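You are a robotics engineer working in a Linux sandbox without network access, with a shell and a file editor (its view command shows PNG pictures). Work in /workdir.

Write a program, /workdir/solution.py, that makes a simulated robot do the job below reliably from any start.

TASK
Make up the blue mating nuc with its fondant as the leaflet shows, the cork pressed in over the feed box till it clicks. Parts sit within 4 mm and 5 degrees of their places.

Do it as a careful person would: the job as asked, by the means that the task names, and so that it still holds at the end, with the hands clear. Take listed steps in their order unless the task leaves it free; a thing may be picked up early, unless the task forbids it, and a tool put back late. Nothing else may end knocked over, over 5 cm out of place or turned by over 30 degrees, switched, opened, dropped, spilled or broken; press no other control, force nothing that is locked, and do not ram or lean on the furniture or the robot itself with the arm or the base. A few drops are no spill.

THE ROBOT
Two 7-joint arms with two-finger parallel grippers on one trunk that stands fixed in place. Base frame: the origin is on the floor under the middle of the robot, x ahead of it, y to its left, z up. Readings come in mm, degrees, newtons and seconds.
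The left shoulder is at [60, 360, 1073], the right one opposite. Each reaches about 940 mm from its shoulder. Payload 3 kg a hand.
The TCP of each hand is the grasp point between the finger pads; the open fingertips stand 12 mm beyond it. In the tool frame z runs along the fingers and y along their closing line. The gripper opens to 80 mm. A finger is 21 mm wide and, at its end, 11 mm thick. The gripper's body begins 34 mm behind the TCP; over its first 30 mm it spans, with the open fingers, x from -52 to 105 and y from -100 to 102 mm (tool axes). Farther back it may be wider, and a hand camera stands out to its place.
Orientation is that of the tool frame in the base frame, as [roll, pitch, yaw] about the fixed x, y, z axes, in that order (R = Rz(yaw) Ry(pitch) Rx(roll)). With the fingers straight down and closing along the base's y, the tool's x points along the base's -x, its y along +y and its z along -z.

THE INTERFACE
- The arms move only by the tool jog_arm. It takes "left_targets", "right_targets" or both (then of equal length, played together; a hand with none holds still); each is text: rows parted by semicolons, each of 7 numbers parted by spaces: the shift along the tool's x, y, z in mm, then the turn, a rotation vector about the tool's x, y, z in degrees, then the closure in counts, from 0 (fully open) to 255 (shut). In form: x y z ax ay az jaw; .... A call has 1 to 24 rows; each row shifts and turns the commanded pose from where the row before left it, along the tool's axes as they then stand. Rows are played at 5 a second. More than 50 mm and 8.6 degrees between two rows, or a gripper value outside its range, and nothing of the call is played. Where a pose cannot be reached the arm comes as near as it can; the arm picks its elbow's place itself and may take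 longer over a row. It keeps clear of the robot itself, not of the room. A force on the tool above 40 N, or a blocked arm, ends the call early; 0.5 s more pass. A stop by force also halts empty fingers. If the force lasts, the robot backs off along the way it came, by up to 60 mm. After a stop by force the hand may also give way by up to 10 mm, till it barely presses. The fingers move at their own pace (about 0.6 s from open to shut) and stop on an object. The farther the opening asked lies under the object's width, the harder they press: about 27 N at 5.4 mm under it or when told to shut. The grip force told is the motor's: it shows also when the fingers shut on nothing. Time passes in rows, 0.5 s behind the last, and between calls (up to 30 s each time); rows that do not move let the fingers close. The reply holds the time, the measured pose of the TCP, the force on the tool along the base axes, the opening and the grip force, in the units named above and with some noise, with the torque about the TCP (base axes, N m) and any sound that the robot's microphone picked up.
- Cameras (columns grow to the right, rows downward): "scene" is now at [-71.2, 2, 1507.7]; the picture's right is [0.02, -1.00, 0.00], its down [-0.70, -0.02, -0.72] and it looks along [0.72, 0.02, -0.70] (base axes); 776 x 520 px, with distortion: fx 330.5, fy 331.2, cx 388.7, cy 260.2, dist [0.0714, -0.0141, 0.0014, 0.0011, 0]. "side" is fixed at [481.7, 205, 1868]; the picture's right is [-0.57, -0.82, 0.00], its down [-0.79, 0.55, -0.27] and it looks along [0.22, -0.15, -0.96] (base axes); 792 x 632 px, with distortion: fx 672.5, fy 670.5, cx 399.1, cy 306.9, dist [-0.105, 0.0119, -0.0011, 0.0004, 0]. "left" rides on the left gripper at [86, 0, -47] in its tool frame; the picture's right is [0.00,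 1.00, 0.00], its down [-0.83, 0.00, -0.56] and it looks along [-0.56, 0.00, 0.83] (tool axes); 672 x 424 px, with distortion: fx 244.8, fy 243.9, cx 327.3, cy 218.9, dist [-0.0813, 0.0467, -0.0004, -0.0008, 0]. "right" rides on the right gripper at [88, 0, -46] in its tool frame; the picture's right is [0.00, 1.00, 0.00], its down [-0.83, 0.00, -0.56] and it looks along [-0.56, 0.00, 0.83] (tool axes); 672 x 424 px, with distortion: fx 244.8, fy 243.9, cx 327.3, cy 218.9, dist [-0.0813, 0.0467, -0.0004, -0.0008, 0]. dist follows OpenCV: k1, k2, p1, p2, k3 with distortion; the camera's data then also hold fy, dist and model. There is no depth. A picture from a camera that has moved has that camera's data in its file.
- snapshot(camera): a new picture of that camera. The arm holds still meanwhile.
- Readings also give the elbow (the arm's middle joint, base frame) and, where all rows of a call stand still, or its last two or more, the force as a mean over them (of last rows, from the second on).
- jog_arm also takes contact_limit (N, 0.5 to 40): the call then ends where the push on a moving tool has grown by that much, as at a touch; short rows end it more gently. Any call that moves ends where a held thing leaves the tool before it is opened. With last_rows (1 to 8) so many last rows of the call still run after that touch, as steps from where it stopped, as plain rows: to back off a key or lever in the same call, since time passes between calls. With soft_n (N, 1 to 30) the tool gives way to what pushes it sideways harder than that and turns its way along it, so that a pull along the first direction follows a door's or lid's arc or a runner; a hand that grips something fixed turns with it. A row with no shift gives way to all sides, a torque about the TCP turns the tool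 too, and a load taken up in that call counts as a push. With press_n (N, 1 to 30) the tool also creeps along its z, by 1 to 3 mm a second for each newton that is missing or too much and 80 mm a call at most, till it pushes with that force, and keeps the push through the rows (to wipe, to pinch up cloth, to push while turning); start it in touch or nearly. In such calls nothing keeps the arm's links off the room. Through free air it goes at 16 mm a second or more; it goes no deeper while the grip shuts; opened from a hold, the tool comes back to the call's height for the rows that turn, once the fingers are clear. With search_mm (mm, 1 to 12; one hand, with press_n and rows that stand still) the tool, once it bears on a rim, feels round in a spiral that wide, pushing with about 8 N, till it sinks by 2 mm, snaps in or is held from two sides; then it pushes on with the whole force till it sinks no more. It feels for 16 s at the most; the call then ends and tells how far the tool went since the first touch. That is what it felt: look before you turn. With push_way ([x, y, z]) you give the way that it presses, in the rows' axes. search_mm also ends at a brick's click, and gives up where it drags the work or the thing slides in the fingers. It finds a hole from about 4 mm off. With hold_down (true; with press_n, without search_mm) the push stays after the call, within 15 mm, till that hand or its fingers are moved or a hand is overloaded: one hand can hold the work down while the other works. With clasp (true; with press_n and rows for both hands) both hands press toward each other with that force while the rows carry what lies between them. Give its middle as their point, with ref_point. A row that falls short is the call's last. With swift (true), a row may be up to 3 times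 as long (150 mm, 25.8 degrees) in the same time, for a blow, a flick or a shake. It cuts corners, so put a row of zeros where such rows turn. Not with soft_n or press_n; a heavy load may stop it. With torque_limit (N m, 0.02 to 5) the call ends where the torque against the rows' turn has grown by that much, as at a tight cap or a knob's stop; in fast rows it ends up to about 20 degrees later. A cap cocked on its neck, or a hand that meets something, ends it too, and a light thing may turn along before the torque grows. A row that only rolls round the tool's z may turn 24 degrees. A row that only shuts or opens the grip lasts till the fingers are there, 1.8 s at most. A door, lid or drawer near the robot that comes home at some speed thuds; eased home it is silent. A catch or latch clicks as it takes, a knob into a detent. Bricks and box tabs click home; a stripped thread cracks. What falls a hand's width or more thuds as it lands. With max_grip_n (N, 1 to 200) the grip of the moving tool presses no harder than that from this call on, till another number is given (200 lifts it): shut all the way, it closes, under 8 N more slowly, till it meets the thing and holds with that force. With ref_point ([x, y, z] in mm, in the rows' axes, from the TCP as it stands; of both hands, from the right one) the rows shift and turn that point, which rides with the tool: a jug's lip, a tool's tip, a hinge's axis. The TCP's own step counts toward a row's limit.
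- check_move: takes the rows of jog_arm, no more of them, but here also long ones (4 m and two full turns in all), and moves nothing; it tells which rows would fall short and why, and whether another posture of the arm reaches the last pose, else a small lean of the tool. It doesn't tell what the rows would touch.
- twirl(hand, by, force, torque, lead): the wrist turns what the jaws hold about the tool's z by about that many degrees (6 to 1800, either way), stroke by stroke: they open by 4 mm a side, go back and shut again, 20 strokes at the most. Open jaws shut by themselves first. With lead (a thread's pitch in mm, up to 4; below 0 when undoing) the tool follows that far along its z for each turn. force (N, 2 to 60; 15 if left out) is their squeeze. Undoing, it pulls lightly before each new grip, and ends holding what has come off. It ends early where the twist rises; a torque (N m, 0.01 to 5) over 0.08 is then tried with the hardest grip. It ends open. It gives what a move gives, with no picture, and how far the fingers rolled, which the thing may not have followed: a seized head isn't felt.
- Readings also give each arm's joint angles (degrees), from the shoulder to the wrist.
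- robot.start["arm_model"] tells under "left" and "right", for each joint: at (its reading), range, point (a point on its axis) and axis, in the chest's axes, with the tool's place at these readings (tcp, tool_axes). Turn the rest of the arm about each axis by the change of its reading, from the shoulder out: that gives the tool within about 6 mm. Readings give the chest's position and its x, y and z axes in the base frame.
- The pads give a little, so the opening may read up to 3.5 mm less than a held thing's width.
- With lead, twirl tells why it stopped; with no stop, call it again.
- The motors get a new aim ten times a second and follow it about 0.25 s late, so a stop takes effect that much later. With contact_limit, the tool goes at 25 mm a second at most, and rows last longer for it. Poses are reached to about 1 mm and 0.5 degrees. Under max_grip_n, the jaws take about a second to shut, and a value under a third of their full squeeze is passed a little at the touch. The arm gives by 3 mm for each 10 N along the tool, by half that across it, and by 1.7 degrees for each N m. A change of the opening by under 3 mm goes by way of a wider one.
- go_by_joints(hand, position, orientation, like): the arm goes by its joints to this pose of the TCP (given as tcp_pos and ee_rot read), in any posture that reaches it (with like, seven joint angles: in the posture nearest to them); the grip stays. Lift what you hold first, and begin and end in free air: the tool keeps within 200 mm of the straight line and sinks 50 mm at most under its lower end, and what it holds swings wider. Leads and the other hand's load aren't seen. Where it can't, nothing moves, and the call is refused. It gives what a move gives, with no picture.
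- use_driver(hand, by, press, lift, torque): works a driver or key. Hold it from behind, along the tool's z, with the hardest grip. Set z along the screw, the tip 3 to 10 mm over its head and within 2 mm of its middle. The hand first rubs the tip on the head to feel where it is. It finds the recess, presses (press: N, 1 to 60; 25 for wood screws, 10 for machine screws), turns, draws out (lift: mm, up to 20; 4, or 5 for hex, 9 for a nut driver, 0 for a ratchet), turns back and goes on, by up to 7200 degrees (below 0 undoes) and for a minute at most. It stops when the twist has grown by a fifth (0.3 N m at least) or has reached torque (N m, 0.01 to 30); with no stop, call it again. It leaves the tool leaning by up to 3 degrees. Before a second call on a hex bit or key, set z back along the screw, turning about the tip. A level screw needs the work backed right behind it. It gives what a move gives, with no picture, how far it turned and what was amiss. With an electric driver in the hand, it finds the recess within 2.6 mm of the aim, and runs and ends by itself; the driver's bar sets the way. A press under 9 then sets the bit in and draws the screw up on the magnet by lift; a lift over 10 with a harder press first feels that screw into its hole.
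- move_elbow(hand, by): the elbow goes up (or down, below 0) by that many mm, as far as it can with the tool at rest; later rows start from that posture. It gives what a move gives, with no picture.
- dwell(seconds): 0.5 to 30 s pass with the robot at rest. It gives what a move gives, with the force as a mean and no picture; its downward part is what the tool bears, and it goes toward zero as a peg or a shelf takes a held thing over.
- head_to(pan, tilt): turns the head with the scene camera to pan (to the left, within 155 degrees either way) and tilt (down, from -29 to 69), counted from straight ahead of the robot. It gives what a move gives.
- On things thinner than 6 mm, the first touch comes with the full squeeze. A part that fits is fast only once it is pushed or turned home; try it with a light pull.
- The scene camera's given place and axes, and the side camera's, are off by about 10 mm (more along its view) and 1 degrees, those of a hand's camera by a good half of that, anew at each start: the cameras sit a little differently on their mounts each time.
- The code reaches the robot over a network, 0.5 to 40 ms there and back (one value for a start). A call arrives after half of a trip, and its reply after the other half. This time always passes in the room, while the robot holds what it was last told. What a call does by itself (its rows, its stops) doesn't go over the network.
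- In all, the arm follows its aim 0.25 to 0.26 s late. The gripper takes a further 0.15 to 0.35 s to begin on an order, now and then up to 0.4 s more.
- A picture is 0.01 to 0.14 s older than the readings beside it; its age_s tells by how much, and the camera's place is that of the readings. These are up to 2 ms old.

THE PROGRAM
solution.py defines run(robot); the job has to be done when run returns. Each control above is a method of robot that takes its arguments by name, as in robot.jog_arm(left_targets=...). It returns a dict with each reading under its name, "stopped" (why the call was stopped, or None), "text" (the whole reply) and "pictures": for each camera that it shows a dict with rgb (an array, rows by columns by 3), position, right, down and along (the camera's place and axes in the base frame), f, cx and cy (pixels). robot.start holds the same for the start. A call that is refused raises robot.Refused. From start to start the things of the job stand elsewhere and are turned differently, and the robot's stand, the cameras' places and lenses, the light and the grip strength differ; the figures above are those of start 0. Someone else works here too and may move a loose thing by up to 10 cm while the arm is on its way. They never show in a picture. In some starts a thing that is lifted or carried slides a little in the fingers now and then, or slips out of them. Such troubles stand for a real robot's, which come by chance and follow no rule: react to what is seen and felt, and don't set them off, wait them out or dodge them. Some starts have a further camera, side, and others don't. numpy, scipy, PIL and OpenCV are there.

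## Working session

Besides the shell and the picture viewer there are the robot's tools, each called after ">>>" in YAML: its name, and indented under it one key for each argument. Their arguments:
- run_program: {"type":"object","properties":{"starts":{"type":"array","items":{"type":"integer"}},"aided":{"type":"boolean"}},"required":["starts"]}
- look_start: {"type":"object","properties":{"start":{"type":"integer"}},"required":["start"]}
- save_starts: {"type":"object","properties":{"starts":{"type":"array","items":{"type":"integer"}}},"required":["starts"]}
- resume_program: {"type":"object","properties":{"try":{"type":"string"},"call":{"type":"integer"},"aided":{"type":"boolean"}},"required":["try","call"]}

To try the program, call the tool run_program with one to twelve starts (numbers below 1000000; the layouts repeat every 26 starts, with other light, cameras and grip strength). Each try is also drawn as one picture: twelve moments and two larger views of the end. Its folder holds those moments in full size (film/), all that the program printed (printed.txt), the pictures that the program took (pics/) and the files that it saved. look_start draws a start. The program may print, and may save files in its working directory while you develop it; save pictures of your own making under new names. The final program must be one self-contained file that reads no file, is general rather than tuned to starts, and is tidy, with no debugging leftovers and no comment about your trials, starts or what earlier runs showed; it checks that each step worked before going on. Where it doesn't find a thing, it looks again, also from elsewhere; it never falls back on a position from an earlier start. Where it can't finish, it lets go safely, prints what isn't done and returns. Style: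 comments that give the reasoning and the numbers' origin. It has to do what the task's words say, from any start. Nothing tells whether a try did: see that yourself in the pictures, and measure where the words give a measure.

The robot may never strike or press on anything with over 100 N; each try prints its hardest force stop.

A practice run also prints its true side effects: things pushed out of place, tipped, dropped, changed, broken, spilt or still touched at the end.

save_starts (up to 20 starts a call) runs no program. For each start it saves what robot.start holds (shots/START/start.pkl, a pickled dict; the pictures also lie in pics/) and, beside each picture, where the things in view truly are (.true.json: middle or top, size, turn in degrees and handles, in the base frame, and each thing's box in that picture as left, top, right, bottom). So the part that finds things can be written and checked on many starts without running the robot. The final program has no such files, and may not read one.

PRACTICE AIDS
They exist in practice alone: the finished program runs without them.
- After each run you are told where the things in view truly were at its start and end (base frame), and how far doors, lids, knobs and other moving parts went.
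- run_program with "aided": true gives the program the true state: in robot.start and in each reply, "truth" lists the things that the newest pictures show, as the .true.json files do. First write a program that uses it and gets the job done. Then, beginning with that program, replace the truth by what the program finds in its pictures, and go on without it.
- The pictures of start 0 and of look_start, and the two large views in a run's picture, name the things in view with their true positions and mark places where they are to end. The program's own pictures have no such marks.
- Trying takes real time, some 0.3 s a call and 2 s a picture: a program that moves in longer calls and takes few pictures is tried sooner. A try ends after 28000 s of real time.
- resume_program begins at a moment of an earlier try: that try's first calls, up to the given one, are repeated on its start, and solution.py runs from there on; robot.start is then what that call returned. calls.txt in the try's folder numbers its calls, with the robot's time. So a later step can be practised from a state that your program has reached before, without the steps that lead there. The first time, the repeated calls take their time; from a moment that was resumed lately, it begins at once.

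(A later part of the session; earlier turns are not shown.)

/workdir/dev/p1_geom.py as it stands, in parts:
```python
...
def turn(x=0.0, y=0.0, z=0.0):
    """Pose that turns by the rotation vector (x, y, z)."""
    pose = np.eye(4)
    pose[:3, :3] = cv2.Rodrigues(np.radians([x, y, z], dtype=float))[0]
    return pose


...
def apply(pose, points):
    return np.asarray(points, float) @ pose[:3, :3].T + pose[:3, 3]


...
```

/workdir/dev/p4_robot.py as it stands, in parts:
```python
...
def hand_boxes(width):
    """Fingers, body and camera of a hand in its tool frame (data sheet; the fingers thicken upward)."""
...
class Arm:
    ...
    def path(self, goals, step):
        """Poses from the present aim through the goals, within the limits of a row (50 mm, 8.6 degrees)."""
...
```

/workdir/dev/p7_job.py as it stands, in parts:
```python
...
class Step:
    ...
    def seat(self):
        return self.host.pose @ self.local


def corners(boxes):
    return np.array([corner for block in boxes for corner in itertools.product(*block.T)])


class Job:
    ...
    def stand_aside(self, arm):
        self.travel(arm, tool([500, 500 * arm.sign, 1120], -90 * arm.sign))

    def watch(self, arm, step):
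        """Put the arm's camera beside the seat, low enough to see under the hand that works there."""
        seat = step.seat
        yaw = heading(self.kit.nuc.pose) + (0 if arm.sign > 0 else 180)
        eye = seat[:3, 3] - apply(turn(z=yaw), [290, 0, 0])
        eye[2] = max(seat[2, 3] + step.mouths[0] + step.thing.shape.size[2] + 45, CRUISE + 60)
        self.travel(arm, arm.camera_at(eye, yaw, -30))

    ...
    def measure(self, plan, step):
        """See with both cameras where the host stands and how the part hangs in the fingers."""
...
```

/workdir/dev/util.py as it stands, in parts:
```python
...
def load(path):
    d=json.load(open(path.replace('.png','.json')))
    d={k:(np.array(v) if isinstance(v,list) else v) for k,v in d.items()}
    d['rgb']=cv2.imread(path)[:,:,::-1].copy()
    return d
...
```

```bash
cd /workdir && cat dev/p4_robot.py dev/p5_find.py
```

```text
# ---------------------------------------------------------------------------
# The arms
# ---------------------------------------------------------------------------
# The hand camera in the tool frame, from the robot's data sheet.
CAMERA = shift(87, 0, -47) @ turn(y=-34.25) @ turn(z=90)


class Trouble(Exception):
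    """A step did not go as planned."""


def tool(point, yaw, lean=0.0):
    """Tool pose with the fingers down, then tipped toward the camera's side. At yaw 0 the camera is nearest the robot."""
    return shift(*point) @ turn(z=yaw) @ DOWN @ turn(y=lean)


def hand_boxes(width):
    """Fingers, body and camera of a hand in its tool frame (data sheet; the fingers thicken upward)."""
    half = width / 2
    finger = [box(10.5, (half, half + 11), (-6, TIP)), box(11, (half, half + 19), (-20, -6)),
              box(11, (half, half + 27), (-34, -20))]
    body = [box(25, 102, (-46, -34)), box(33, 102, (-100, -46)), box((-53, 0), 17, (-90, -45)),
            box((72, 105), 18, (-70, -34)), box((0, 95), 15, (-110, -60)), box(55, 55, (-210, -100))]
    return np.array(finger + [np.sort(b * [1, -1, 1], 0) for b in finger] + body)


class Rig:
    """The robot with its latest readings."""

    def __init__(self, robot):
        self.robot, self.last = robot, robot.start
        self.left, self.right = Arm(self, "left", 1), Arm(self, "right", -1)
        self.left.other, self.right.other = self.right, self.left
        self.arms = self.left, self.right


class Arm:
    def __init__(self, rig, side, sign):
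        self.rig, self.side, self.sign = rig, side, sign
        self.shoulder = np.array([60.0, 360.0 * sign, 1073.0])
        self.camera = Camera()
        self.aim = self.pose  # rows count from the commanded pose, so it is tracked here
        self.jaw = 0

    def reading(self, name):
        return self.rig.last[f"{self.side}_{name}"]

    @property
    def pose(self):
        pose = shift(*self.reading("tcp_pos"))
        pose[:3, :3] = Rotation.from_euler("xyz", self.reading("ee_rot"), degrees=True).as_matrix()
        return pose

    @property
    def width(self):
        return self.reading("gripper_width")

    def centre_yaw(self, point):
        """The yaw at which the wrist is in the middle of its 328 degrees."""
        away = point - self.shoulder
        return np.degrees(np.arctan2(away[1], away[0])) - 45 * self.sign

    def strain(self, pose):
        """0 for a pose within easy reach, a few points near the arm's limits, infinite beyond them.

        The last joint's axis is met 207 behind the TCP, the wrist lies 88 beside that
        point, and the straight arm spans 719 from shoulder to wrist (arm_model).
        """
        flange = pose[:3, 3] - 207 * pose[:3, 2] - self.shoulder
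        along = flange @ pose[:3, 2]
        stretch = np.hypot(along, np.sqrt(flange @ flange - along ** 2) - 88)
        roll = abs(wrap(heading(pose @ DOWN) - self.centre_yaw(pose[:3, 3])))
        if stretch > 712 or roll > 155:
            return np.inf
        return max(0, stretch - 680) / 6 + max(0, roll - 120) / 12

    def coordinates(self, pose):
        """Position, tilt from straight down, and yaw counted the way round that the wrist can turn."""
        axis = np.cross(-UP, pose[:3, 2])
        tilt = axis / max(norm(axis), 1e-9) * np.degrees(np.arctan2(norm(axis), -pose[2, 2]))
        yaw, centre = heading(turn(*-tilt) @ pose @ DOWN), self.centre_yaw(pose[:3, 3])
        # The tilt turns along with the yaw, which keeps a held thing upright all the way.
        return np.r_[pose[:3, 3], apply(turn(z=-yaw), tilt)[:2], centre + wrap(yaw - centre)]

    def rows(self, poses):
        return [" ".join(f"{v:.3f}" for v in six_of(inverse(a) @ b)) + f" {self.jaw}"
                for a, b in zip(poses, poses[1:])]

    def path(self, goals, step):
        """Poses from the present aim through the goals, within the limits of a row (50 mm, 8.6 degrees)."""
        poses = [self.aim]
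        for goal in goals:
            a, b = self.coordinates(poses[-1]), self.coordinates(goal)
            count = int(np.ceil(max(1, norm((b - a)[:3]) / step, norm((b - a)[3:]) / 7.5)))
            poses += [shift(*v[:3]) @ turn(z=v[5]) @ turn(*v[3:5]) @ DOWN for v in np.linspace(a, b, count + 1)[1:]]
        return poses

    def go(self, *goals, step=45.0, rest=1, **options):
        """Move through the goals and stand still for rest rows. False if the move was stopped."""
        poses = self.path(goals, step)
        rows = self.rows(poses + poses[-1:] * rest)
        for first in range(0, len(rows), 24):
            self.rig.last = self.rig.robot.jog_arm(**{f"{self.side}_targets": ";".join(rows[first:first + 24])}, **options)
            if self.rig.last["stopped"]:
                log("  STOP", self.side, self.rig.last["stopped"], self.pose[:3, 3], "goal", poses[-1][:3, 3], self.reading("ft_force"))  # dev
                self.aim = self.pose
                return False
        self.aim = poses[-1]
        return True

    def shift_to(self, goal, point=(0, 0, 0), **options):
        """Move by what the readings say is left till a point of the tool is where goal puts it.

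        The arm wanders up to 3 mm from its aim, but slowly, so over a short way this is exact to its 1 mm steps.
        """
        aim = shift(*(apply(self.aim, point) + apply(goal, point) - apply(self.pose, point)))
        aim[:3, :3] = goal[:3, :3]
        return self.go(aim @ shift(*-np.array(point, float)), **options)

    def settle(self, goal, point=(0, 0, 0), slack=(0.7, 0.7, 0.7), axes=np.eye(3)):
        """Correct till that point is within slack along the axes, or as near as a few tries get."""
        for _ in range(6):
            miss = (apply(goal, point) - apply(self.pose, point)) @ axes
            if np.all(np.abs(miss) <= slack):
                break
            self.shift_to(goal, point, rest=2)
        log("  settle", _, miss, six_of(self.pose @ inverse(goal))[3:])  # dev
        if norm(miss) > 4:
            raise Trouble("the arm does not get there")

    def set_opening(self, opening):
        """Open or shut the fingers; 0 squeezes."""
        self.jaw = int(np.clip(round(255 * (1 - opening / 80)), 0, 255))
        self.go(rest=3)

    def snapshot(self):
        picture = self.rig.robot.snapshot(camera=self.side)["pictures"][self.side]
        view = View(picture, self.camera, [(arm.pose, hand_boxes(arm.width)) for arm in self.rig.arms])
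        # The TCP's reading places the camera more truly than the picture's own data do.
        view.told[:3, 3] = self.pose[:3, 3] + view.told[:3, :3] @ CAMERA[:3, :3].T @ CAMERA[:3, 3]
        view.screens[self.rig.arms.index(self)] = (self.pose, hand_boxes(self.width)[:7])
        return view

    def camera_at(self, eye, yaw, lean):
        """Tool pose that puts the camera at eye. It looks straight down at a lean of 34 degrees."""
        pose = tool([0, 0, 0], yaw, lean)
        return shift(*(eye - apply(pose, CAMERA[:3, 3]))) @ pose
# ---------------------------------------------------------------------------
# Finding the things
# ---------------------------------------------------------------------------
BENCH = (760.0, 0.0), (260.0, 720.0)  # middle and half size of the part of the bench that the arms reach
SEEN = 0.5  # the credit from which a thing counts as seen; true fits get 0.65 to 1


def upright(pose):
    return shift(*pose[:3, 3]) @ turn(z=heading(pose))


def best_fit(kit, thing, views, poses, coarse=None):
    """The best of these rough poses once fitted, and its credit. coarse is a view to fit them to first."""
    others = kit.around(thing)
    strangers = kit.around(thing, thing.holder, *(held for held in kit.things if held.holder is thing))

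    def clashes(pose, slack):
        return any(gap(pose, thing.shape.boxes, *other) < -slack for other in strangers)

    best = None, 0.0
    for pose in poses:
        # Two things cannot be in one place, give or take the error of a rough and of a fitted pose.
        if not clashes(pose, 8):
            if coarse:
                pose = fit_resting([coarse], thing, pose, others)
            pose = fit_resting(views, thing, pose, others)
            worth = credit(views, thing, pose, others)
            if worth > best[1] and not clashes(pose, 3):
                best = pose, worth
    return best


def hints(kit, thing):
    """Where a thing may be, going by its holder or by what it holds."""
    poses = []
    if thing.holder and thing.holder.pose is not None:
        poses += [thing.holder.pose @ berth for berth in thing.berths]
    for held in kit.things:
        if held.holder is thing and held.pose is not None and not held.placed:
            return [upright(held.pose) @ inverse(berth) for berth in held.berths]
    return poses


def find(kit, thing, views, region=BENCH):
    """Look for a thing in the views: where it was, where others suggest, then anywhere in the region."""
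    best = None, 0.0
    for poses in ([upright(thing.pose)] if thing.pose is not None else [], hints(kit, thing)):
        best = max(best, best_fit(kit, thing, views, poses), key=lambda fit: fit[1])
        if best[1] > SEEN + 0.1:
            return best
    alike = [other for other in kit.things if other.colour == thing.colour and other is not thing and other.pose is not None]
    rest = shift(z=TABLE + (thing.berths[0][2, 3] if thing.berths else 0))
    for view in views:
        poses = proposals(view, view.without(view.tint(thing.colour), alike), thing, rest, *region, 7)
        best = max(best, best_fit(kit, thing, views, poses, view), key=lambda fit: fit[1])
        if best[1] > 0.85:
            break
    return best
```

```bash
cd /workdir && cat dev/p6_plan.py dev/p7_job.py dev/x_dev.py dev/b.sh dev/build.py dev/v.py
```

```text
# ---------------------------------------------------------------------------
# Choosing a hand and a grip
# ---------------------------------------------------------------------------
BENCH_TOP = (np.eye(4), np.array([box((500, 1200), 1000, (0, TABLE))]))
CRUISE = TABLE + RIM + 35  # nothing on the bench is higher than the nuc with its cover and cork
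RELEASE = 7.0  # how far the fingers open to let go


def raised(pose, by):
    return shift(z=by) @ pose


def room(pose, boxes, obstacles):
    """Clearance between a set of boxes and the obstacles."""
    return min([gap(pose, boxes, *obstacle) for obstacle in obstacles if norm(obstacle[0][:2, 3] - pose[:2, 3]) < 380]
               + [gap(pose, boxes, *BENCH_TOP)])


def headroom(pose, boxes, obstacles, margin=1.5):
    """How far the boxes have to be raised to keep that margin from the obstacles."""
    rise = 0.0
    while (short := margin - room(raised(pose, rise), boxes, obstacles)) > 0.05:
        rise += max(short, 0.7)
    return rise


class Plan:
    """Which arm takes a thing by which grip, how far its fingers open for it, and which way round it is put down."""

    def __init__(self, arm, grip, twin, price):
        self.arm, self.grip, self.twin, self.price = arm, grip, twin, price
        self.opening = None


def plan_move(arms, kit, thing, seat):
    """The cheapest way to take the thing to its seat, or None.

    The price adds up strain on the arm, tight clearance, and the fall left when the fingers cannot follow it down.
    """
    start = upright(thing.pose)
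    lift = CRUISE - start[2, 3]
    plans = []
    for arm, grip in itertools.product(arms, thing.grips):
        take = start @ grip.take
        price = grip.price + max(arm.strain(take), arm.strain(raised(take, lift)))
        if price < np.inf:
            for twin in thing.twins:
                put = seat @ twin @ grip.hold
                plans.append(Plan(arm, grip, twin, price + max(arm.strain(put), arm.strain(raised(put, 120)))))
    others, best, rooms = kit.around(thing), None, {}
    for plan in sorted(plans, key=lambda plan: plan.price):
        if plan.price >= (best.price if best else np.inf):
            break
        grip = plan.grip
        if grip not in rooms:
            take = start @ grip.take
            rooms[grip] = max((min(room(take, hand_boxes(opening), others), margin + 1), opening)
                              for margin in (8, 6, 4) for opening in [min(80, grip.width + 2 * margin)])
            if gap(take, hand_boxes(rooms[grip][1]), start, thing.shape.boxes) < 1.5:
                rooms[grip] = 0, 0
        clear, plan.opening = rooms[grip]
        if clear > 2.5:
            fall = headroom(seat @ plan.twin @ grip.hold, hand_boxes(grip.width + RELEASE), others)
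            plan.price += (9 - clear) / 2 + fall / 4
            if not best or plan.price < best.price:
                best = plan
    return best
# ---------------------------------------------------------------------------
# The job
# ---------------------------------------------------------------------------
class Step:
    """A part, its seat in the frame of its host, and the heights over the seat at which it enters an opening."""

    def __init__(self, thing, host, seat, mouths):
        self.thing, self.host, self.local, self.mouths = thing, host, seat, mouths

    @property
    def seat(self):
        return self.host.pose @ self.local


def corners(boxes):
    return np.array([corner for block in boxes for corner in itertools.product(*block.T)])


class Job:
    def __init__(self, robot):
        self.rig, self.kit = Rig(robot), Kit()

    # -- Moving about --------------------------------------------------------
    def travel(self, arm, goal, load=np.zeros((0, 3))):
        """Go to goal over the top of everything; load are the corners of a held thing in the tool frame."""
        outline = np.vstack([corners(hand_boxes(arm.width)), load])
        ends = [raised(pose, max(0.0, CRUISE - apply(pose, outline)[:, 2].min())) for pose in (arm.aim, goal)]
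        way = [ends[0], ends[1], goal]
        if abs(arm.coordinates(ends[0])[5] - arm.coordinates(ends[1])[5]) > 30:
            # Far out there is no reach to spare for turning the hand, so it turns nearer in.
            for end in ends[::-1]:
                away = (end[:3, 3] - arm.shoulder) * [1, 1, 0]
                way.insert(1, shift(*-away * max(0.0, 1 - 720 / norm(away))) @ end)
        if not arm.go(*way, rest=3):
            raise Trouble("stopped on the way")
        off = six_of(inverse(goal) @ arm.pose)
        if norm(off[:3]) > 10 or norm(off[3:]) > 4:
            log("  short", off, arm.reading("joint angles"))  # dev
            raise Trouble("the arm does not get there")

    def look_from(self, arm, eye, yaw, lean):
        self.travel(arm, arm.camera_at(np.array(eye, float), yaw, lean))
        return arm.snapshot()

    def stand_aside(self, arm):
        self.travel(arm, tool([500, 500 * arm.sign, 1120], -90 * arm.sign))

    def watch(self, arm, step):
        """Put the arm's camera beside the seat, low enough to see under the hand that works there."""
        seat = step.seat
        yaw = heading(self.kit.nuc.pose) + (0 if arm.sign > 0 else 180)
        eye = seat[:3, 3] - apply(turn(z=yaw), [290, 0, 0])
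        eye[2] = max(seat[2, 3] + step.mouths[0] + step.thing.shape.size[2] + 45, CRUISE + 60)
        self.travel(arm, arm.camera_at(eye, yaw, -30))

    # -- Taking stock --------------------------------------------------------
    def overview(self):
        """From 460 mm up, a picture in front of each shoulder shows all of the bench within reach."""
        views = [self.look_from(arm, [700, 280 * arm.sign, TABLE + 460], 180, 34) for arm in self.rig.arms]
        for view in views:
            view.camera.grey = view.bench_colour()
        return views

    def calibrate(self):
        """Find the nuc, and measure on it how the cameras sit: each sees it from three sides."""
        nuc = self.kit.nuc
        views = self.overview()
        pose, worth = find(self.kit, nuc, views)
        log("nuc", six_of(pose), worth)  # dev
        x, y, z = pose[0, 3], pose[1, 3], TABLE + 300
        close = []
        self.stand_aside(self.rig.right)
        for arm in self.rig.arms:
            close += [self.look_from(arm, [x + 40, y, z], 180, 25),
                      self.look_from(arm, [x, y + 80 * arm.sign, z], -90 * arm.sign, 0),
                      self.look_from(arm, [x - 80, y, z], 0, 0)]
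            self.stand_aside(arm)
        nuc.pose = calibrate(close, NUC, upright(pose))
        log("cal", six_of(nuc.pose), [six_of(a.camera.error) for a in self.rig.arms], np.array([support([v], NUC, nuc.pose) for v in close]))  # dev
        return views, close

    def take_stock(self, views):
        for thing in self.kit.things[1:]:
            pose, worth = find(self.kit, thing, views)
            thing.pose = pose if worth > SEEN else None
            log("  found", thing.name, pose is not None and six_of(pose)[[0, 1, 5]], round(worth, 2))  # dev

    # -- Handling a part -----------------------------------------------------
    def fetch(self, step):
        """Pick the part up; gives the plan by which it is held."""
        thing = step.thing
        for _ in range(4):
            plan = plan_move(self.rig.arms, self.kit, thing, step.seat)
            if not plan:
                raise Trouble("no grip")
            arm = plan.arm
            log(" plan", arm.side, arm.coordinates(upright(thing.pose) @ plan.grip.take), "open", plan.opening, "price", round(plan.price, 1))  # dev
            self.watch(arm.other, step)
            arm.set_opening(plan.opening)
            before = upright(thing.pose)
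            self.travel(arm, raised(before @ plan.grip.take, 45))
            view = arm.snapshot()
            thing.pose, worth = find(self.kit, thing, [view], (before[:2, 3], (130, 130)))
            show("take", [view], self.kit, thing)  # dev
            moved = six_of(inverse(before) @ upright(thing.pose))
            log(" seen", moved, round(worth, 2))  # dev
            if norm(moved[:3]) < 6 and norm(moved[3:]) < 6:
                break
        take = upright(thing.pose) @ plan.grip.take
        arm.shift_to(raised(take, 20))
        if not arm.shift_to(take, step=4, contact_limit=5):
            raise Trouble("the fingers met something")
        arm.settle(take)
        plan.hold = inverse(plan.grip.hold) if plan.grip.take is not plan.grip.hold else None
        arm.set_opening(0)
        log(" grip", arm.width, arm.reading("grasp_force"), arm.reading("ft_force"))  # dev
        plan.hold = inverse(plan.grip.hold)
        if not arm.go(raised(arm.aim, 30), step=10):
            raise Trouble("stopped on lifting")
        log(" lifted", arm.width, arm.reading("ft_force"), arm.reading("torque"))  # dev
        thing.pose = None
        return plan

    def measure(self, plan, step):
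        """See with both cameras where the host stands and how the part hangs in the fingers."""
        arm, thing, host = plan.arm, step.thing, step.host
        views = [arm.snapshot(), arm.other.snapshot()]
        guess, pads = arm.pose @ plan.hold, arm.pose @ shift(z=TIP - 5)
        others = self.kit.around(thing)
        # Between flat pads a part can only slide along them and swivel about the closing line.
        first = sweep(views, thing.shape, guess, pads, {0: span(12, 3), 2: span(12, 3), 4: span(12, 2)}, 2.5, others)
        first = sweep(views, thing.shape, first, pads, {0: span(2, 1), 2: span(2, 1), 3: span(2, 1), 4: span(2, 1)}, 1.2, others)
        thing.pose = refine(views, thing.shape, guess, pads, [6, 0.7, 6, 2, 6, 1], others, first=first)
        worth = credit(views, thing, thing.pose, others)
        was = host.pose
        host.pose = fit_resting(views, host, host.pose, self.kit.around(host), 3)
        log(" held", six_of(inverse(pads) @ thing.pose @ inverse(guess) @ pads), round(worth, 2), "host", six_of(inverse(was) @ host.pose)[[0, 1, 2, 5]], round(support(views, host.shape, host.pose, self.kit.around(host)), 2), "w", arm.width)  # dev
        show("hold", views, self.kit, thing)  # dev
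        plan.hold = inverse(arm.pose) @ thing.pose

    def lower(self, plan, step):
        """Ease the part into its seat, as far as the fingers have room. False if it caught on a rim."""
        arm, thing = plan.arm, step.thing
        seated = step.seat @ plan.twin @ inverse(plan.hold)
        foot = plan.hold[:3, 3]
        last = headroom(seated, hand_boxes(plan.grip.width + RELEASE), self.kit.around(thing))
        log(" release at", round(last, 1))  # dev
        for mouth in step.mouths:
            if mouth > last:
                if not arm.shift_to(raised(seated, mouth + 3), foot, step=5, contact_limit=10):
                    return False
                arm.settle(raised(seated, mouth + 3), foot, (0.45, 0.7, 1.2), step.seat[:3, :3])
                if not arm.go(raised(arm.aim, max(-7, last - mouth - 3)), step=1.5, contact_limit=4):
                    return False
                log("  in", (arm.pose @ plan.hold)[:3, 3] - step.seat[:3, 3], arm.reading("ft_force"))  # dev
        left = arm.pose[2, 3] - seated[2, 3] - last
        if left > 6 and not arm.go(raised(arm.aim, 5 - left), step=5, contact_limit=12):
            return False
        left = arm.pose[2, 3] - seated[2, 3] - last
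        arm.go(raised(arm.aim, -left - (2 if last == 0 else 0)), step=1.5, contact_limit=3)
        log("  down", (arm.pose @ plan.hold)[:3, 3] - step.seat[:3, 3], arm.reading("ft_force"), arm.width)  # dev
        return arm.pose[2, 3] - seated[2, 3] < last + 3

    def insert(self, plan, step):
        arm, thing = plan.arm, step.thing

        def over(rise):
            return raised(step.seat @ plan.twin, step.mouths[0] + rise) @ inverse(plan.hold)

        self.travel(arm, over(20), apply(plan.hold, corners(thing.shape.boxes)))
        for _ in range(6):
            self.measure(plan, step)
            if self.lower(plan, step):
                break
            arm.shift_to(over(8), rest=3)
        else:
            raise Trouble("it does not go in")
        arm.set_opening(plan.grip.width + RELEASE)
        log("  let go", self.rig.last["text"][-120:] if "sound" in self.rig.last["text"] or "heard" in self.rig.last["text"] else "", arm.reading("ft_force"))  # dev
        arm.go(raised(arm.aim, 50), step=20, rest=3)
        thing.pose = step.seat @ plan.twin
        thing.placed = True
        views = [arm.snapshot(), arm.other.snapshot()]
        others = self.kit.around(thing)
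        first = sweep(views, thing.shape, thing.pose, thing.pose, {0: span(3, 1.5), 1: span(3, 1.5), 2: span(12, 1.5) + 9}, 1.2, others)
        seen = refine(views, thing.shape, first, first, [2, 2, 2, 1, 1, 1], others)
        log(" placed", six_of(inverse(thing.pose) @ seen), round(credit(views, thing, seen, others), 2))  # dev
        show("done", views, self.kit, thing)  # dev

    def press_cork(self):
        arm = self.rig.right
        top = apply(self.kit.cork.pose, [0, 0, 20 + TIP])
        self.travel(arm, tool(top + 25 * UP, 90))
        arm.set_opening(0)
        arm.settle(tool(top + 12 * UP, 90))
        for _ in range(26):
            done = arm.go(raised(arm.aim, -1), rest=2)
            log("  press", arm.pose[2, 3] - top[2], arm.reading("ft_force")[2], [k for k in self.rig.last if not k.startswith(("left", "right", "chest", "head"))][4:], "click" in self.rig.last["text"] and self.rig.last["text"][-200:])  # dev
            if not done or abs(arm.reading("ft_force")[2]) > 33:
                break
        arm.go(raised(arm.aim, 50))

    def run(self):
        kit, nuc = self.kit, self.kit.nuc
        views, close = self.calibrate()
        self.take_stock(views)
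        vacated = upright(inverse(kit.block.pose) @ kit.gate.pose)
        steps = [Step(kit.gate, nuc, shift(GATE_X, 0, 8), [112]),
                 Step(kit.excluder, kit.block, shift(55 * np.sign(vacated[0, 3]), 0, 6), [20]),
                 Step(kit.vent, nuc, shift(VENT_X, 0, 50), [70]),
                 Step(kit.excluder, nuc, shift(EXCLUDER_X, 0, 10), [110]),
                 Step(kit.feed_box, nuc, shift(FEED_X, 0, 10), [110]),
                 *(Step(block, nuc, shift(FEED_X, y, 12.5), [107.5]) for block, y in zip(kit.fondant, (23.5, -23.5))),
                 *(Step(frame, nuc, shift(x, 0, 26), [94, 10]) for frame, x in zip(kit.frames, FRAME_XS[::-1])),
                 Step(kit.cover, nuc, shift(z=RIM), [0]),
                 Step(kit.cork, kit.cover, shift(HOLE_X, 0, 0), [5]),
                 Step(kit.roof, nuc, shift(z=111), [30])]
        for step in steps:
            log("STEP", step.thing.name, "t", self.rig.last["time"])  # dev
            self.insert(self.fetch(step), step)
            if step.thing is kit.cork:
                self.press_cork()
        for arm in self.rig.arms:
            self.stand_aside(arm)


def run(robot):
    Job(robot).run()
import pickle, time
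np.set_printoptions(suppress=True, linewidth=200, precision=1)
_N = [0]
def log(*a):
    print(*a)
def show(tag, views, kit, thing):
    _N[0] += 1
    D = []
    for v in views:
        d = dict(v.__dict__); d['rgb'] = v.rgb.astype(np.uint8); d['maps'] = {}; d['camera'] = dict(v.camera.__dict__); D.append(d)
    pickle.dump((D, [t.pose for t in kit.things], kit.things.index(thing)), open('v%02d_%s.pkl' % (_N[0], tag), 'wb'))
#!/bin/bash
cd /workdir; python3 dev/build.py p1_geom p2_parts p3_vision p4_robot p5_find p6_plan ${1:-p7_job} x_dev && python3 -c "import solution; solution.Kit()"
import sys
parts=sys.argv[1:]
open('/workdir/solution.py','w').write('\n\n'.join(open(f'/workdir/dev/{p}.py').read().rstrip('\n')+'\n' for p in parts))
# usage: v.py run_dir n [n...]  -> tmp/a.png with overlays
exec(open('dev/t_load.py').read())
for f in ['p1_geom','p2_parts','p3_vision','p4_robot','p5_find','p6_plan']: exec(open(f'dev/{f}.py').read())
def getv(run,n):
    D,P,k=pickle.load(open(glob.glob(f'runs/{run}/v{int(n):02d}_*.pkl')[0],'rb'));V=[]
    for d in D:
        v=View.__new__(View);v.__dict__.update(d);v.rgb=v.rgb.astype(np.float32);c=Camera();c.__dict__.update(d['camera']);v.camera=c;V.append(v)
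    kit=Kit()
    for t,p in zip(kit.things,P): t.pose=p
    return V,kit,kit.things[k]
def overlay(v,kit,th,s=1):
    im=cv2.resize(np.clip(v.rgb*95/v.camera.grey,0,255).astype(np.uint8)[:,:,::-1],None,fx=s,fy=s,interpolation=cv2.INTER_CUBIC).copy()
    for t,col in ((kit.nuc,(0,255,255)),(th,(0,255,0))):
        if t.pose is None: continue
        idx=v.outline(t.shape,t.pose,kit.around(t))
        for u in v.project(apply(t.pose,t.shape.points[idx])): cv2.circle(im,tuple(np.round(((u+.5)*s-.5)*16).astype(int)),int(8*s**.5),col,-1,cv2.LINE_AA,4)
    return im
if __name__=='__main__':
    ims=[]
    for n in sys.argv[2:]:
        V,kit,th=getv(sys.argv[1],n); ims+=[overlay(v,kit,th) for v in V]
    if len(ims)%2: ims.append(ims[0]*0)
    cv2.imwrite('tmp/a.png',np.vstack([np.hstack(ims[i:i+2]) for i in range(0,len(ims),2)]))
```

View /workdir/start0/pics/000_side.png

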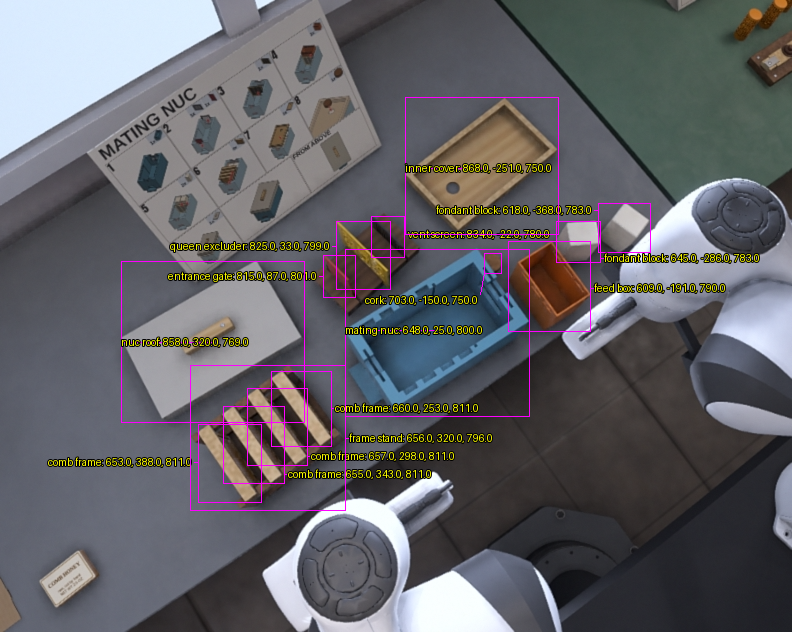

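```bash
cd /workdir && ls runs runs/009_start11 && cat runs/009_start11/printed.txt && cat dev/t_plan.py dev/t_find.py dev/t_load.py dev/util.py && python3 -c "
import json
d=json.load(open('shots/0/pics/000_side.true.json')) if __import__('os').path.exists('shots/0/pics/000_side.true.json') else None
print(json.dumps(d)[:3500])"; ls shots/0 shots/0/pics
```

```text
runs:
003_start0
004_start0
005_start0
006_start0
007_start0
008_start1
008_start10
008_start18
008_start2
008_start22
008_start3
008_start8
008_start9
009_start11

runs/009_start11:
calls.txt
film
film.png
pics
printed.txt
solution.py
v01_take.pkl
v02_hold.pkl
v03_done.pkl
v04_take.pkl
v05_hold.pkl
v06_done.pkl
nuc [636.  -79.8 741.6   0.    0.  -87.3] 0.536813922356091
cal [629.5 -79.  741.6   0.    0.  -88.1] [array([ 0.6,  1. , -1.2, -0. , -0.1,  0.9]), array([  5.7,  -6. , -11.4,  -0. ,  -0.2,  -0.8])] [0.9 0.9 0.9 0.9 0.9 0.9]
  found roof [832.7 232.9  89.9] 0.7
  found inner cover [ 859.4 -397.7   61.7] 0.87
  found comb frame [629.5 280.8  98.3] 1.0
  found comb frame [636.1 236.   98.3] 0.99
  found comb frame [648.8 147.5  98.4] 0.82
  found comb frame [642.7 191.5  98.4] 0.62
  found frame stand [639.  213.7  98.2] 0.77
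  found feed box [ 648.6 -268.2   88.8] 0.98
  found queen excluder [ 793.9 -102.4   84.7] 0.72
  found slotted block [ 794.4 -101.6   84.7] 0.68
  found entrance gate [799.3 -45.6  85.1] 0.9
  found vent screen [ 789.5 -152.7   84.6] 0.82
  found fondant block [ 679.5 -359.9  152.1] 0.98
  found fondant block [ 570.5 -413.8  116.4] 0.82
  found cork [ 667.  -456.1   10. ] 0.98
STEP entrance gate t 59.6
 plan right [796.2 -45.3 858.7   0.   15.  175.1] open 19 price 2.3
 seen [-2.1 -0.9 -0.   0.   0.  -3.1] 0.62
  settle 0 [-0.5 -0.  -0. ] [-0.3 -0.1  0.2]
 grip 1.8 38.8 [0.0, 0.5, 0.0]
 lifted 1.8 [0.1, -0.2, 0.0] [0.01, 0.0, -0.02]
 held [-1.1  0.3  0.9  0.1 -0.1  0. ] 0.85 host [ 0.2  0.3 -0.  -0. ] 0.85 w 1.8
 release at 0.7
  settle 1 [ 0.1  0.3 -0.6] [-0.   0.1  0.1]
  in [ -0.7   0.5 108.3] [0.9, -0.8, 0.2]
  down [-1.3  0.1  0.7] [0.2, -0.2, -1.1] 1.7
  let go  [0.2, -0.2, -0.5]
 placed [ 0.7 -2.6  7.   0.  -0.3 -0.2] 0.47
STEP queen excluder t 109.6
 plan right [ 790.8 -102.1  852.9    0.    15.   174.8] open 19 price 1.5
 seen [-0.1 -0.2  0.   0.   0.  -1.5] 0.94
  settle 1 [0.5 0.2 0.2] [0.1 0.1 0.1]
 grip 2.0 39.0 [0.1, -0.3, 0.2]
 lifted 2.0 [0.3, 0.2, -1.1] [0.0, -0.02, -0.03]
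 held [ 0.8  0.2 -0.6  0.   0.4  0.1] 0.89 host [-0.7  0.  -0.5 -1.3] 0.93 w 2.0
 release at 0.0
  settle 0 [-0.3 -0.2 -0.9] [ 0.2 -0.2  0.1]
  in [-0.1  0.  16. ] [-1.0, -0.6, -0.5]
  STOP right stopped in row 6 (right hand): the force on the tool changed by as much as was asked; the commanded pose now lies on the row's line, as far along as the tool got [796.9 -47.3 853. ] goal [798.1 -46.7 851.5] [-0.8, 0.2, -0.4]
  down [ 0.4  0.1 -0. ] [-0.8, 0.2, -0.4] 2.0
  let go  [-0.1, -0.4, 0.2]
 placed [ 0.5  0.   0.2 -0.1  1.6  0. ] 0.91
STEP vent screen t 136.4
Traceback (most recent call last):
  File "solution.py", line 1137, in run
    Job(robot).run()
    ~~~~~~~~~~~~~~^^
  File "solution.py", line 1129, in run
    self.insert(self.fetch(step), step)
                ~~~~~~~~~~^^^^^^
  File "solution.py", line 1004, in fetch
    raise Trouble("no grip")
<run_path>.Trouble: no grip
exec(open('dev/t_load.py').read())
for f in ['p1_geom','p2_parts','p3_vision','p4_robot','p5_find','p6_plan']: exec(open(f'dev/{f}.py').read())
def truekit(s):
    kit=Kit();T=truth(s);used=[]
    for th in kit.things:
        for i,t in enumerate(T):
            if (t['name']=='mating nuc' if th is kit.nuc else th.name in t['name']) and i not in used: th.pose=truepose(t);used.append(i);break
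    kit.block.pose=upright(kit.excluder.pose)@shift(0,0,-6)
    if kit.stand.pose is None: kit.stand.pose=shift(*np.mean([f.pose[:3,3] for f in kit.frames],0))@turn(z=heading(kit.frames[0].pose))@shift(z=-24)
    return kit
class Rb: pass
if __name__=='__main__':
  for s in map(int,sys.argv[1:]):
    rb=Rb();rb.start=pickle.load(open(f'shots/{s}/start.pkl','rb'));g=Rig(rb);kit=truekit(s);N=kit.nuc.pose;out=[];t0=time.time()
    seq=[(kit.gate,N@shift(GATE_X,0,8)),(kit.excluder,kit.block.pose@shift(-55,0,6)),(kit.vent,N@shift(VENT_X,0,50)),(kit.excluder,N@shift(EXCLUDER_X,0,10)),(kit.feed_box,N@shift(FEED_X,0,10))]
    seq+=[(f,N@shift(FEED_X,y,12.5)) for f,y in zip(kit.fondant,(23.5,-23.5))]+[(f,N@shift(x,0,26)) for f,x in zip(kit.frames,FRAME_XS)]
    seq+=[(kit.cover,N@shift(z=120)),(kit.cork,N@shift(70,0,120)),(kit.roof,N@shift(z=111))]
    for th,seat in seq:
        p=plan_move(g.arms,kit,th,seat)
        if p:
            c=p.arm.coordinates(upright(th.pose)@p.grip.take)
            out.append('%s %s%d,%d/%.0f'%(th.name.split()[0][:4],p.arm.side[0].upper(),round(c[4]),round(c[3]),p.price))
        else: out.append(th.name.upper()+'!!!')
        th.pose=seat
    print(s,'%.0fs'%(time.time()-t0),' '.join(out))
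exec(open('dev/t_load.py').read())
for f in ['p1_geom','p2_parts','p3_vision','p5_find']: exec(open(f'dev/{f}.py').read())
CAL=pickle.load(open('tmp/cal008.pkl','rb'))
for s in map(int,sys.argv[1:]):
    V=loadviews(f'runs/008_start{s}/log.pkl');T=truth(s)
    cams={'left':Camera(),'right':Camera()}
    for v in V: v.camera=cams[v.side]
    for v in V[:2]: v.camera.grey=v.bench_colour()
    kit=Kit();t0=time.time();out=[]
    kit.nuc.pose=CAL[s][0];cams['left'].error,cams['right'].error=CAL[s][1:]
    for th in kit.things[1:]:
        t1=time.time()
        p,w=find(kit,th,V[:2]); th.pose=p if w>SEEN else None
        c=[truepose(t) for t in T if th.name in t['name']]
        if p is None or not c: out.append('%s %.2f ?'%(th.name[:3],w)); continue
        e=min((six_of(inverse(q)@p@tw) for q in c for tw in th.twins),key=lambda e:norm(e[:3])+abs(e[5]))
        bad=norm(e[:3])>2.5 or (abs(e[5])>2 and th is not kit.cork)
        out.append('%s %.2f%s'%(th.name[:3],w,' BAD %s'%e.round(1) if bad else '')+(' %.0fs'%(time.time()-t1) if time.time()-t1>2.5 else ''))
    print(s,'%.0fs'%(time.time()-t0),' | '.join(out))
import sys,time;sys.path.insert(0,'dev')
from util import *
def loadviews(path):
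    L=pickle.load(open(path,'rb'));V=[]
    for d in L:
        v=View.__new__(View);v.__dict__.update(d);v.rgb=v.rgb.astype(np.float32);v.maps={};V.append(v)
    return V
def truepose(t):
    T=shift(t['centre'][0],t['centre'][1],t['foot_top_z'][0])@turn(z=t['yaw'])
    if t['name']=='mating nuc': T=T@shift(12)
    if t['size'][0]==3: T=T@shift(0,0,t['size'][2]/2)@turn(y=-2)@shift(0,0,-t['size'][2]/2)
    return T
import json,glob,os,pickle
import numpy as np,cv2
np.set_printoptions(suppress=True,linewidth=200,precision=2)
def load(path):
    d=json.load(open(path.replace('.png','.json')))
    d={k:(np.array(v) if isinstance(v,list) else v) for k,v in d.items()}
    d['rgb']=cv2.imread(path)[:,:,::-1].copy()
    return d
def truth(s):
    th={}
    for g in sorted(glob.glob(f'/workdir/shots/{s%26}/pics/*true.json')):
        for t in json.load(open(g))['things']:
            th[(t['name'],tuple(t['centre']))]=t
    return [t for k,t in sorted(th.items())]
def proj(d,P):
    R=np.array([d['right'],d['down'],d['along']]);Q=(P-d['position'])@R.T
    x,y=Q[...,0]/Q[...,2],Q[...,1]/Q[...,2];k1,k2,p1,p2,k3=d['dist'];r=x*x+y*y
    g=1+r*(k1+r*(k2+r*k3))
    return np.stack([d['f']*(x*g+2*p1*x*y+p2*(r+2*x*x))+d['cx'],d['fy']*(y*g+p1*(r+2*y*y)+2*p2*x*y)+d['cy']],-1)
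def draw(view,items,scale=2,others=True):
    im=cv2.resize(np.clip(view.rgb,0,255).astype(np.uint8)[:,:,::-1],None,fx=scale,fy=scale,interpolation=cv2.INTER_CUBIC).copy()
    for k,(shape,pose) in enumerate(items):
        oth=[(p,s.boxes) for j,(s,p) in enumerate(items) if j!=k] if others else []
        idx=view.outline(shape,pose,oth)
        for u in view.project(shape.points[idx]@pose[:3,:3].T+pose[:3,3]):
            cv2.circle(im,tuple(np.round(((u+.5)*scale-.5)*16).astype(int)),16,[(0,255,0),(255,0,255),(0,0,255),(0,255,255)][k%4],-1,cv2.LINE_AA,4)
    return im
{"time_s": 0.0, "things": [{"name": "mating nuc", "centre": [648.0, 25.0, 800.0], "size": [270.0, 142.0, 120.0], "yaw": -92.0, "tilt": 0, "foot_top_z": [740.0, 860.0], "box": [345, 249, 529, 416]}, {"name": "comb frame", "centre": [653.0, 388.0, 811.0], "size": [20.0, 126.0, 94.0], "yaw": -87.0, "tilt": 0, "foot_top_z": [764.0, 858.0], "box": [198, 424, 261, 502]}, {"name": "comb frame", "centre": [655.0, 343.0, 811.0], "size": [20.0, 126.0, 94.0], "yaw": -87.0, "tilt": 0, "foot_top_z": [764.0, 858.0], "box": [223, 406, 284, 483]}, {"name": "comb frame", "centre": [657.0, 298.0, 811.0], "size": [20.0, 126.0, 94.0], "yaw": -87.0, "tilt": 0, "foot_top_z": [764.0, 858.0], "box": [247, 388, 307, 465]}, {"name": "comb frame", "centre": [660.0, 253.0, 811.0], "size": [20.0, 126.0, 94.0], "yaw": -87.0, "tilt": 0, "foot_top_z": [764.0, 858.0], "box": [271, 371, 331, 446]}, {"name": "entrance gate", "centre": [815.0, 87.0, 801.0], "size": [3.0, 56.0, 110.0], "yaw": -80.0, "tilt": 2, "foot_top_z": [746.0, 856.0], "box": [323, 255, 355, 297]}, {"name": "queen excluder", "centre": [825.0, 33.0, 799.0], "size": [3.0, 118.0, 106.0], "yaw": -80.0, "tilt": 2, "foot_top_z": [746.0, 852.0], "box": [336, 221, 390, 289]}, {"name":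 "vent screen", "centre": [834.0, -22.0, 780.0], "size": [3.0, 76.0, 68.0], "yaw": -80.0, "tilt": 2, "foot_top_z": [746.0, 814.0], "box": [371, 216, 404, 257]}, {"name": "feed box", "centre": [609.0, -191.0, 790.0], "size": [68.0, 108.0, 100.0], "yaw": -92.0, "tilt": 0, "foot_top_z": [740.0, 840.0], "box": [508, 241, 590, 331]}, {"name": "fondant block", "centre": [618.0, -368.0, 783.0], "size": [52.0, 42.0, 86.0], "yaw": -164.0, "tilt": 0, "foot_top_z": [740.0, 826.0], "box": [598, 203, 650, 252]}, {"name": "fondant block", "centre": [645.0, -286.0, 783.0], "size": [52.0, 42.0, 86.0], "yaw": -120.0, "tilt": 0, "foot_top_z": [740.0, 826.0], "box": [556, 221, 600, 262]}, {"name": "inner cover", "centre": [868.0, -251.0, 750.0], "size": [246.0, 142.0, 21.0], "yaw": 96.0, "tilt": 0, "foot_top_z": [740.0, 761.0], "box": [405, 97, 558, 234]}, {"name": "nuc roof", "centre": [858.0, 320.0, 769.0], "size": [262.0, 158.0, 58.0], "yaw": 87.0, "tilt": 0, "foot_top_z": [740.0, 798.0], "box": [121, 261, 304, 422]}, {"name": "cork", "centre": [703.0, -150.0, 750.0], "size": [34.0, 34.0, 20.0], "yaw": -82.0, "tilt": 0, "foot_top_z": [740.0, 760.0], "box": [484, 253, 501, 273]}, {"name": "frame stand", "centre": [656.0, 320.0, 796.0], "size": [180.0, 132.0, 112.0], "yaw": -87.0, "tilt": 0, "foot_top_z": [740.0, 852.0], "box": [190, 365, 345, 510]}]}
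shots/0:
pics
start.pkl

shots/0/pics:
000_left.json
000_left.png
000_left.true.json
000_right.json
000_right.png
000_right.true.json
000_scene.json
000_scene.png
000_scene.true.json
000_side.json
000_side.png
000_side.true.json
```

>>> run_program:
  starts: [11]

```text
start 11: the program crashed; ended at 163 s after 64 calls; force stops 0; side effects: none; picture: runs/010_start11/film.png
truly, at the start (base frame, mm): mating nuc middle [629.0, -67.0, 800.0], turned -88.0 degrees; comb frame middle [630.0, 281.0, 811.0], turned -82.0 degrees; comb frame middle [636.0, 236.0, 811.0], turned -82.0 degrees; comb frame middle [643.0, 192.0, 811.0], turned -82.0 degrees; comb frame middle [649.0, 147.0, 811.0], turned -82.0 degrees; entrance gate middle [800.0, -45.0, 801.0], turned -95.0 degrees; queen excluder middle [795.0, -100.0, 799.0], turned -95.0 degrees; vent screen middle [790.0, -155.0, 780.0], turned -95.0 degrees; feed box middle [649.0, -268.0, 790.0], turned -91.0 degrees; fondant block middle [680.0, -360.0, 783.0], turned -28.0 degrees; fondant block middle [571.0, -414.0, 783.0], turned 118.0 degrees; inner cover middle [860.0, -398.0, 750.0], turned 62.0 degrees; nuc roof middle [833.0, 233.0, 769.0], turned -90.0 degrees; cork middle [667.0, -456.0, 750.0], turned 127.0 degrees; frame stand middle [640.0, 214.0, 796.0], turned -82.0 degrees
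truly, at the end (base frame, mm): mating nuc middle [629.0, -67.0, 800.0], turned -88.0 degrees; comb frame middle [630.0, 281.0, 811.0], turned -82.0 degrees; comb frame middle [636.0, 236.0, 811.0], turned -82.0 degrees; comb frame middle [643.0, 192.0, 811.0], turned -82.0 degrees; comb frame middle [649.0, 147.0, 811.0], turned -82.0 degrees; entrance gate middle [626.0, 35.0, 803.0], turned 92.0 degrees; queen excluder middle [799.0, -45.0, 799.0], turned -95.0 degrees; vent screen middle [790.0, -155.0, 780.0], turned -95.0 degrees; feed box middle [649.0, -268.0, 790.0], turned -91.0 degrees; fondant block middle [680.0, -360.0, 783.0], turned -28.0 degrees; fondant block middle [571.0, -414.0, 783.0], turned 118.0 degrees; inner cover middle [860.0, -398.0, 750.0], turned 62.0 degrees; nuc roof middle [833.0, 233.0, 769.0], turned -90.0 degrees; cork middle [667.0, -456.0, 750.0], turned 127.0 degrees; slotted block middle [795.0, -102.0, 753.0], turned -95.0 degrees; frame stand middle [640.0, 214.0, 796.0], turned -82.0 degrees
ght joints allow a turn about the tool's z of: [290.0, -70.0]"] ["right joints allow a turn about the tool's z of"]
  settle 1 [-0.3 -0.4  0.7] [ 0.  -0.1  0. ]
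  HEARD 154.6 ["right joints allow a turn about the tool's z of: [290.0, -70.0]"] ["right joints allow a turn about the tool's z of"]
  in [-0.1  0.3 15.5] [-0.8, -0.4, 0.5]
  HEARD 155.9 ["right joints allow a turn about the tool's z of: [290.0, -70.0]"] ["right joints allow a turn about the tool's z of"]
  HEARD 157.6 ["right joints allow a turn about the tool's z of: [290.0, -70.0]"] ["right joints allow a turn about the tool's z of"]
  STOP right stopped in row 6 (right hand): the force on the tool changed by as much as was asked [796.  -46.8 852.4] goal [796.2 -45.6 850.6] [0.1, 0.6, 0.6]
  down [-0.9  0.3 -0.1] [0.1, 0.6, 0.6] 2.1
  HEARD 159.1 ["right joints allow a turn about the tool's z of: [290.0, -70.0]"] ["right joints allow a turn about the tool's z of"]
  let go [0.0, 0.1, 0.1]
  HEARD 160.8 ["right joints allow a turn about the tool's z of: [290.0, -70.0]"] ["right joints allow a turn about the tool's z of"]
 placed [ 0.5  1.4 -0.   0.1  1.5  0.1] 0.91
STEP vent screen t 160.8
 plan right [ 789.9 -156.5  815.1    0.     0.   174.9] open 19 price 1.4
  HEARD 162.5 ['left hand out of reach, approached as far as the arm can: row 4 (row 4: the arm would meet the other arm; short by 19.0 mm and 0.0 degrees)', "left joints allow a turn about the tool's z of: [50.0, 0.0]"] ['left hand out of reach, approached as far as the arm can', "left joints allow a turn about the tool's z of"]
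  short [ 63.7  84.  -27.2  -0.   -0.1   0.1] [40.7, 33.2, -26.7, 93.9, 53.1, 56.8, -100.0]
Traceback (most recent call last):
  File "solution.py", line 1154, in run
    Job(robot).run()
    ~~~~~~~~~~~~~~^^
  File "solution.py", line 1146, in run
    self.insert(self.fetch(step), step)
                ~~~~~~~~~~^^^^^^
  File "solution.py", line 1013, in fetch
    self.watch(arm.other, step)
    ~~~~~~~~~~^^^^^^^^^^^^^^^^^
  File "solution.py", line 969, in watch
    self.travel(arm, arm.camera_at(eye, yaw, -30))
    ~~~~~~~~~~~^^^^^^^^^^^^^^^^^^^^^^^^^^^^^^^^^^^
  File "solution.py", line 954, in travel
    raise Trouble("the arm does not get there")
<run_path>.Trouble: the arm does not get there
```

```bash
cd /workdir && python3 - <<'E'
p='dev/p7_job.py'; s=open(p).read()
s=s.replace('''        outline = np.vstack([corners(hand_boxes(arm.width)), load])
''','''        outline = np.vstack([corners(hand_boxes(arm.width)), load])
        # The forearms lead back to their own shoulders, so the arms are clear if the hands keep their order along y.
        theirs = arm.sign * apply(arm.other.pose, corners(hand_boxes(0)))[:, 1].max() if arm.sign > 0 else -apply(arm.other.pose, corners(hand_boxes(0)))[:, 1].min()
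        if arm.other.jaw < 255 and arm.sign * goal[1, 3] - 200 < theirs + 40 and abs(arm.other.aim[1, 3]) < 490:
            self.stand_aside(arm.other)
''')
s=s.replace('''        eye = seat[:3, 3] - apply(turn(z=yaw), [290, 0, 0])
''','''        back = -turn(z=yaw)[:3, 0]
        taken = ((apply(arm.other.pose, corners(hand_boxes(arm.other.width))) - seat[:3, 3]) @ back).max()
        eye = seat[:3, 3] + back * (max(taken, 100) + 190)
''')
s=s.replace("            self.watch(arm.other, step)\n","")
s=s.replace('''        for _ in range(6):
            self.measure(plan, step)''','''        self.watch(arm.other, step)
        for _ in range(6):
            self.measure(plan, step)''')
open(p,'w').write(s)
p='dev/x_dev.py'; s=open(p).read()
s=s.replace('''if not l.startswith(("time", "left_", "right_", "chest", "head", "stopped"))]''','''if not l.startswith(("time", "left_", "right_", "chest", "head", "stopped")) and "joints allow" not in l]''')
s=s.replace('''    if odd or keys:
        print("  HEARD", r["time"], odd, keys)''','''    if odd:
        print("  HEARD", r["time"], odd)''')
s+='''def tail():
    print("." * 1500)
'''
open(p,'w').write(s)
E
dev/b.sh
```

```text
(no output)
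```

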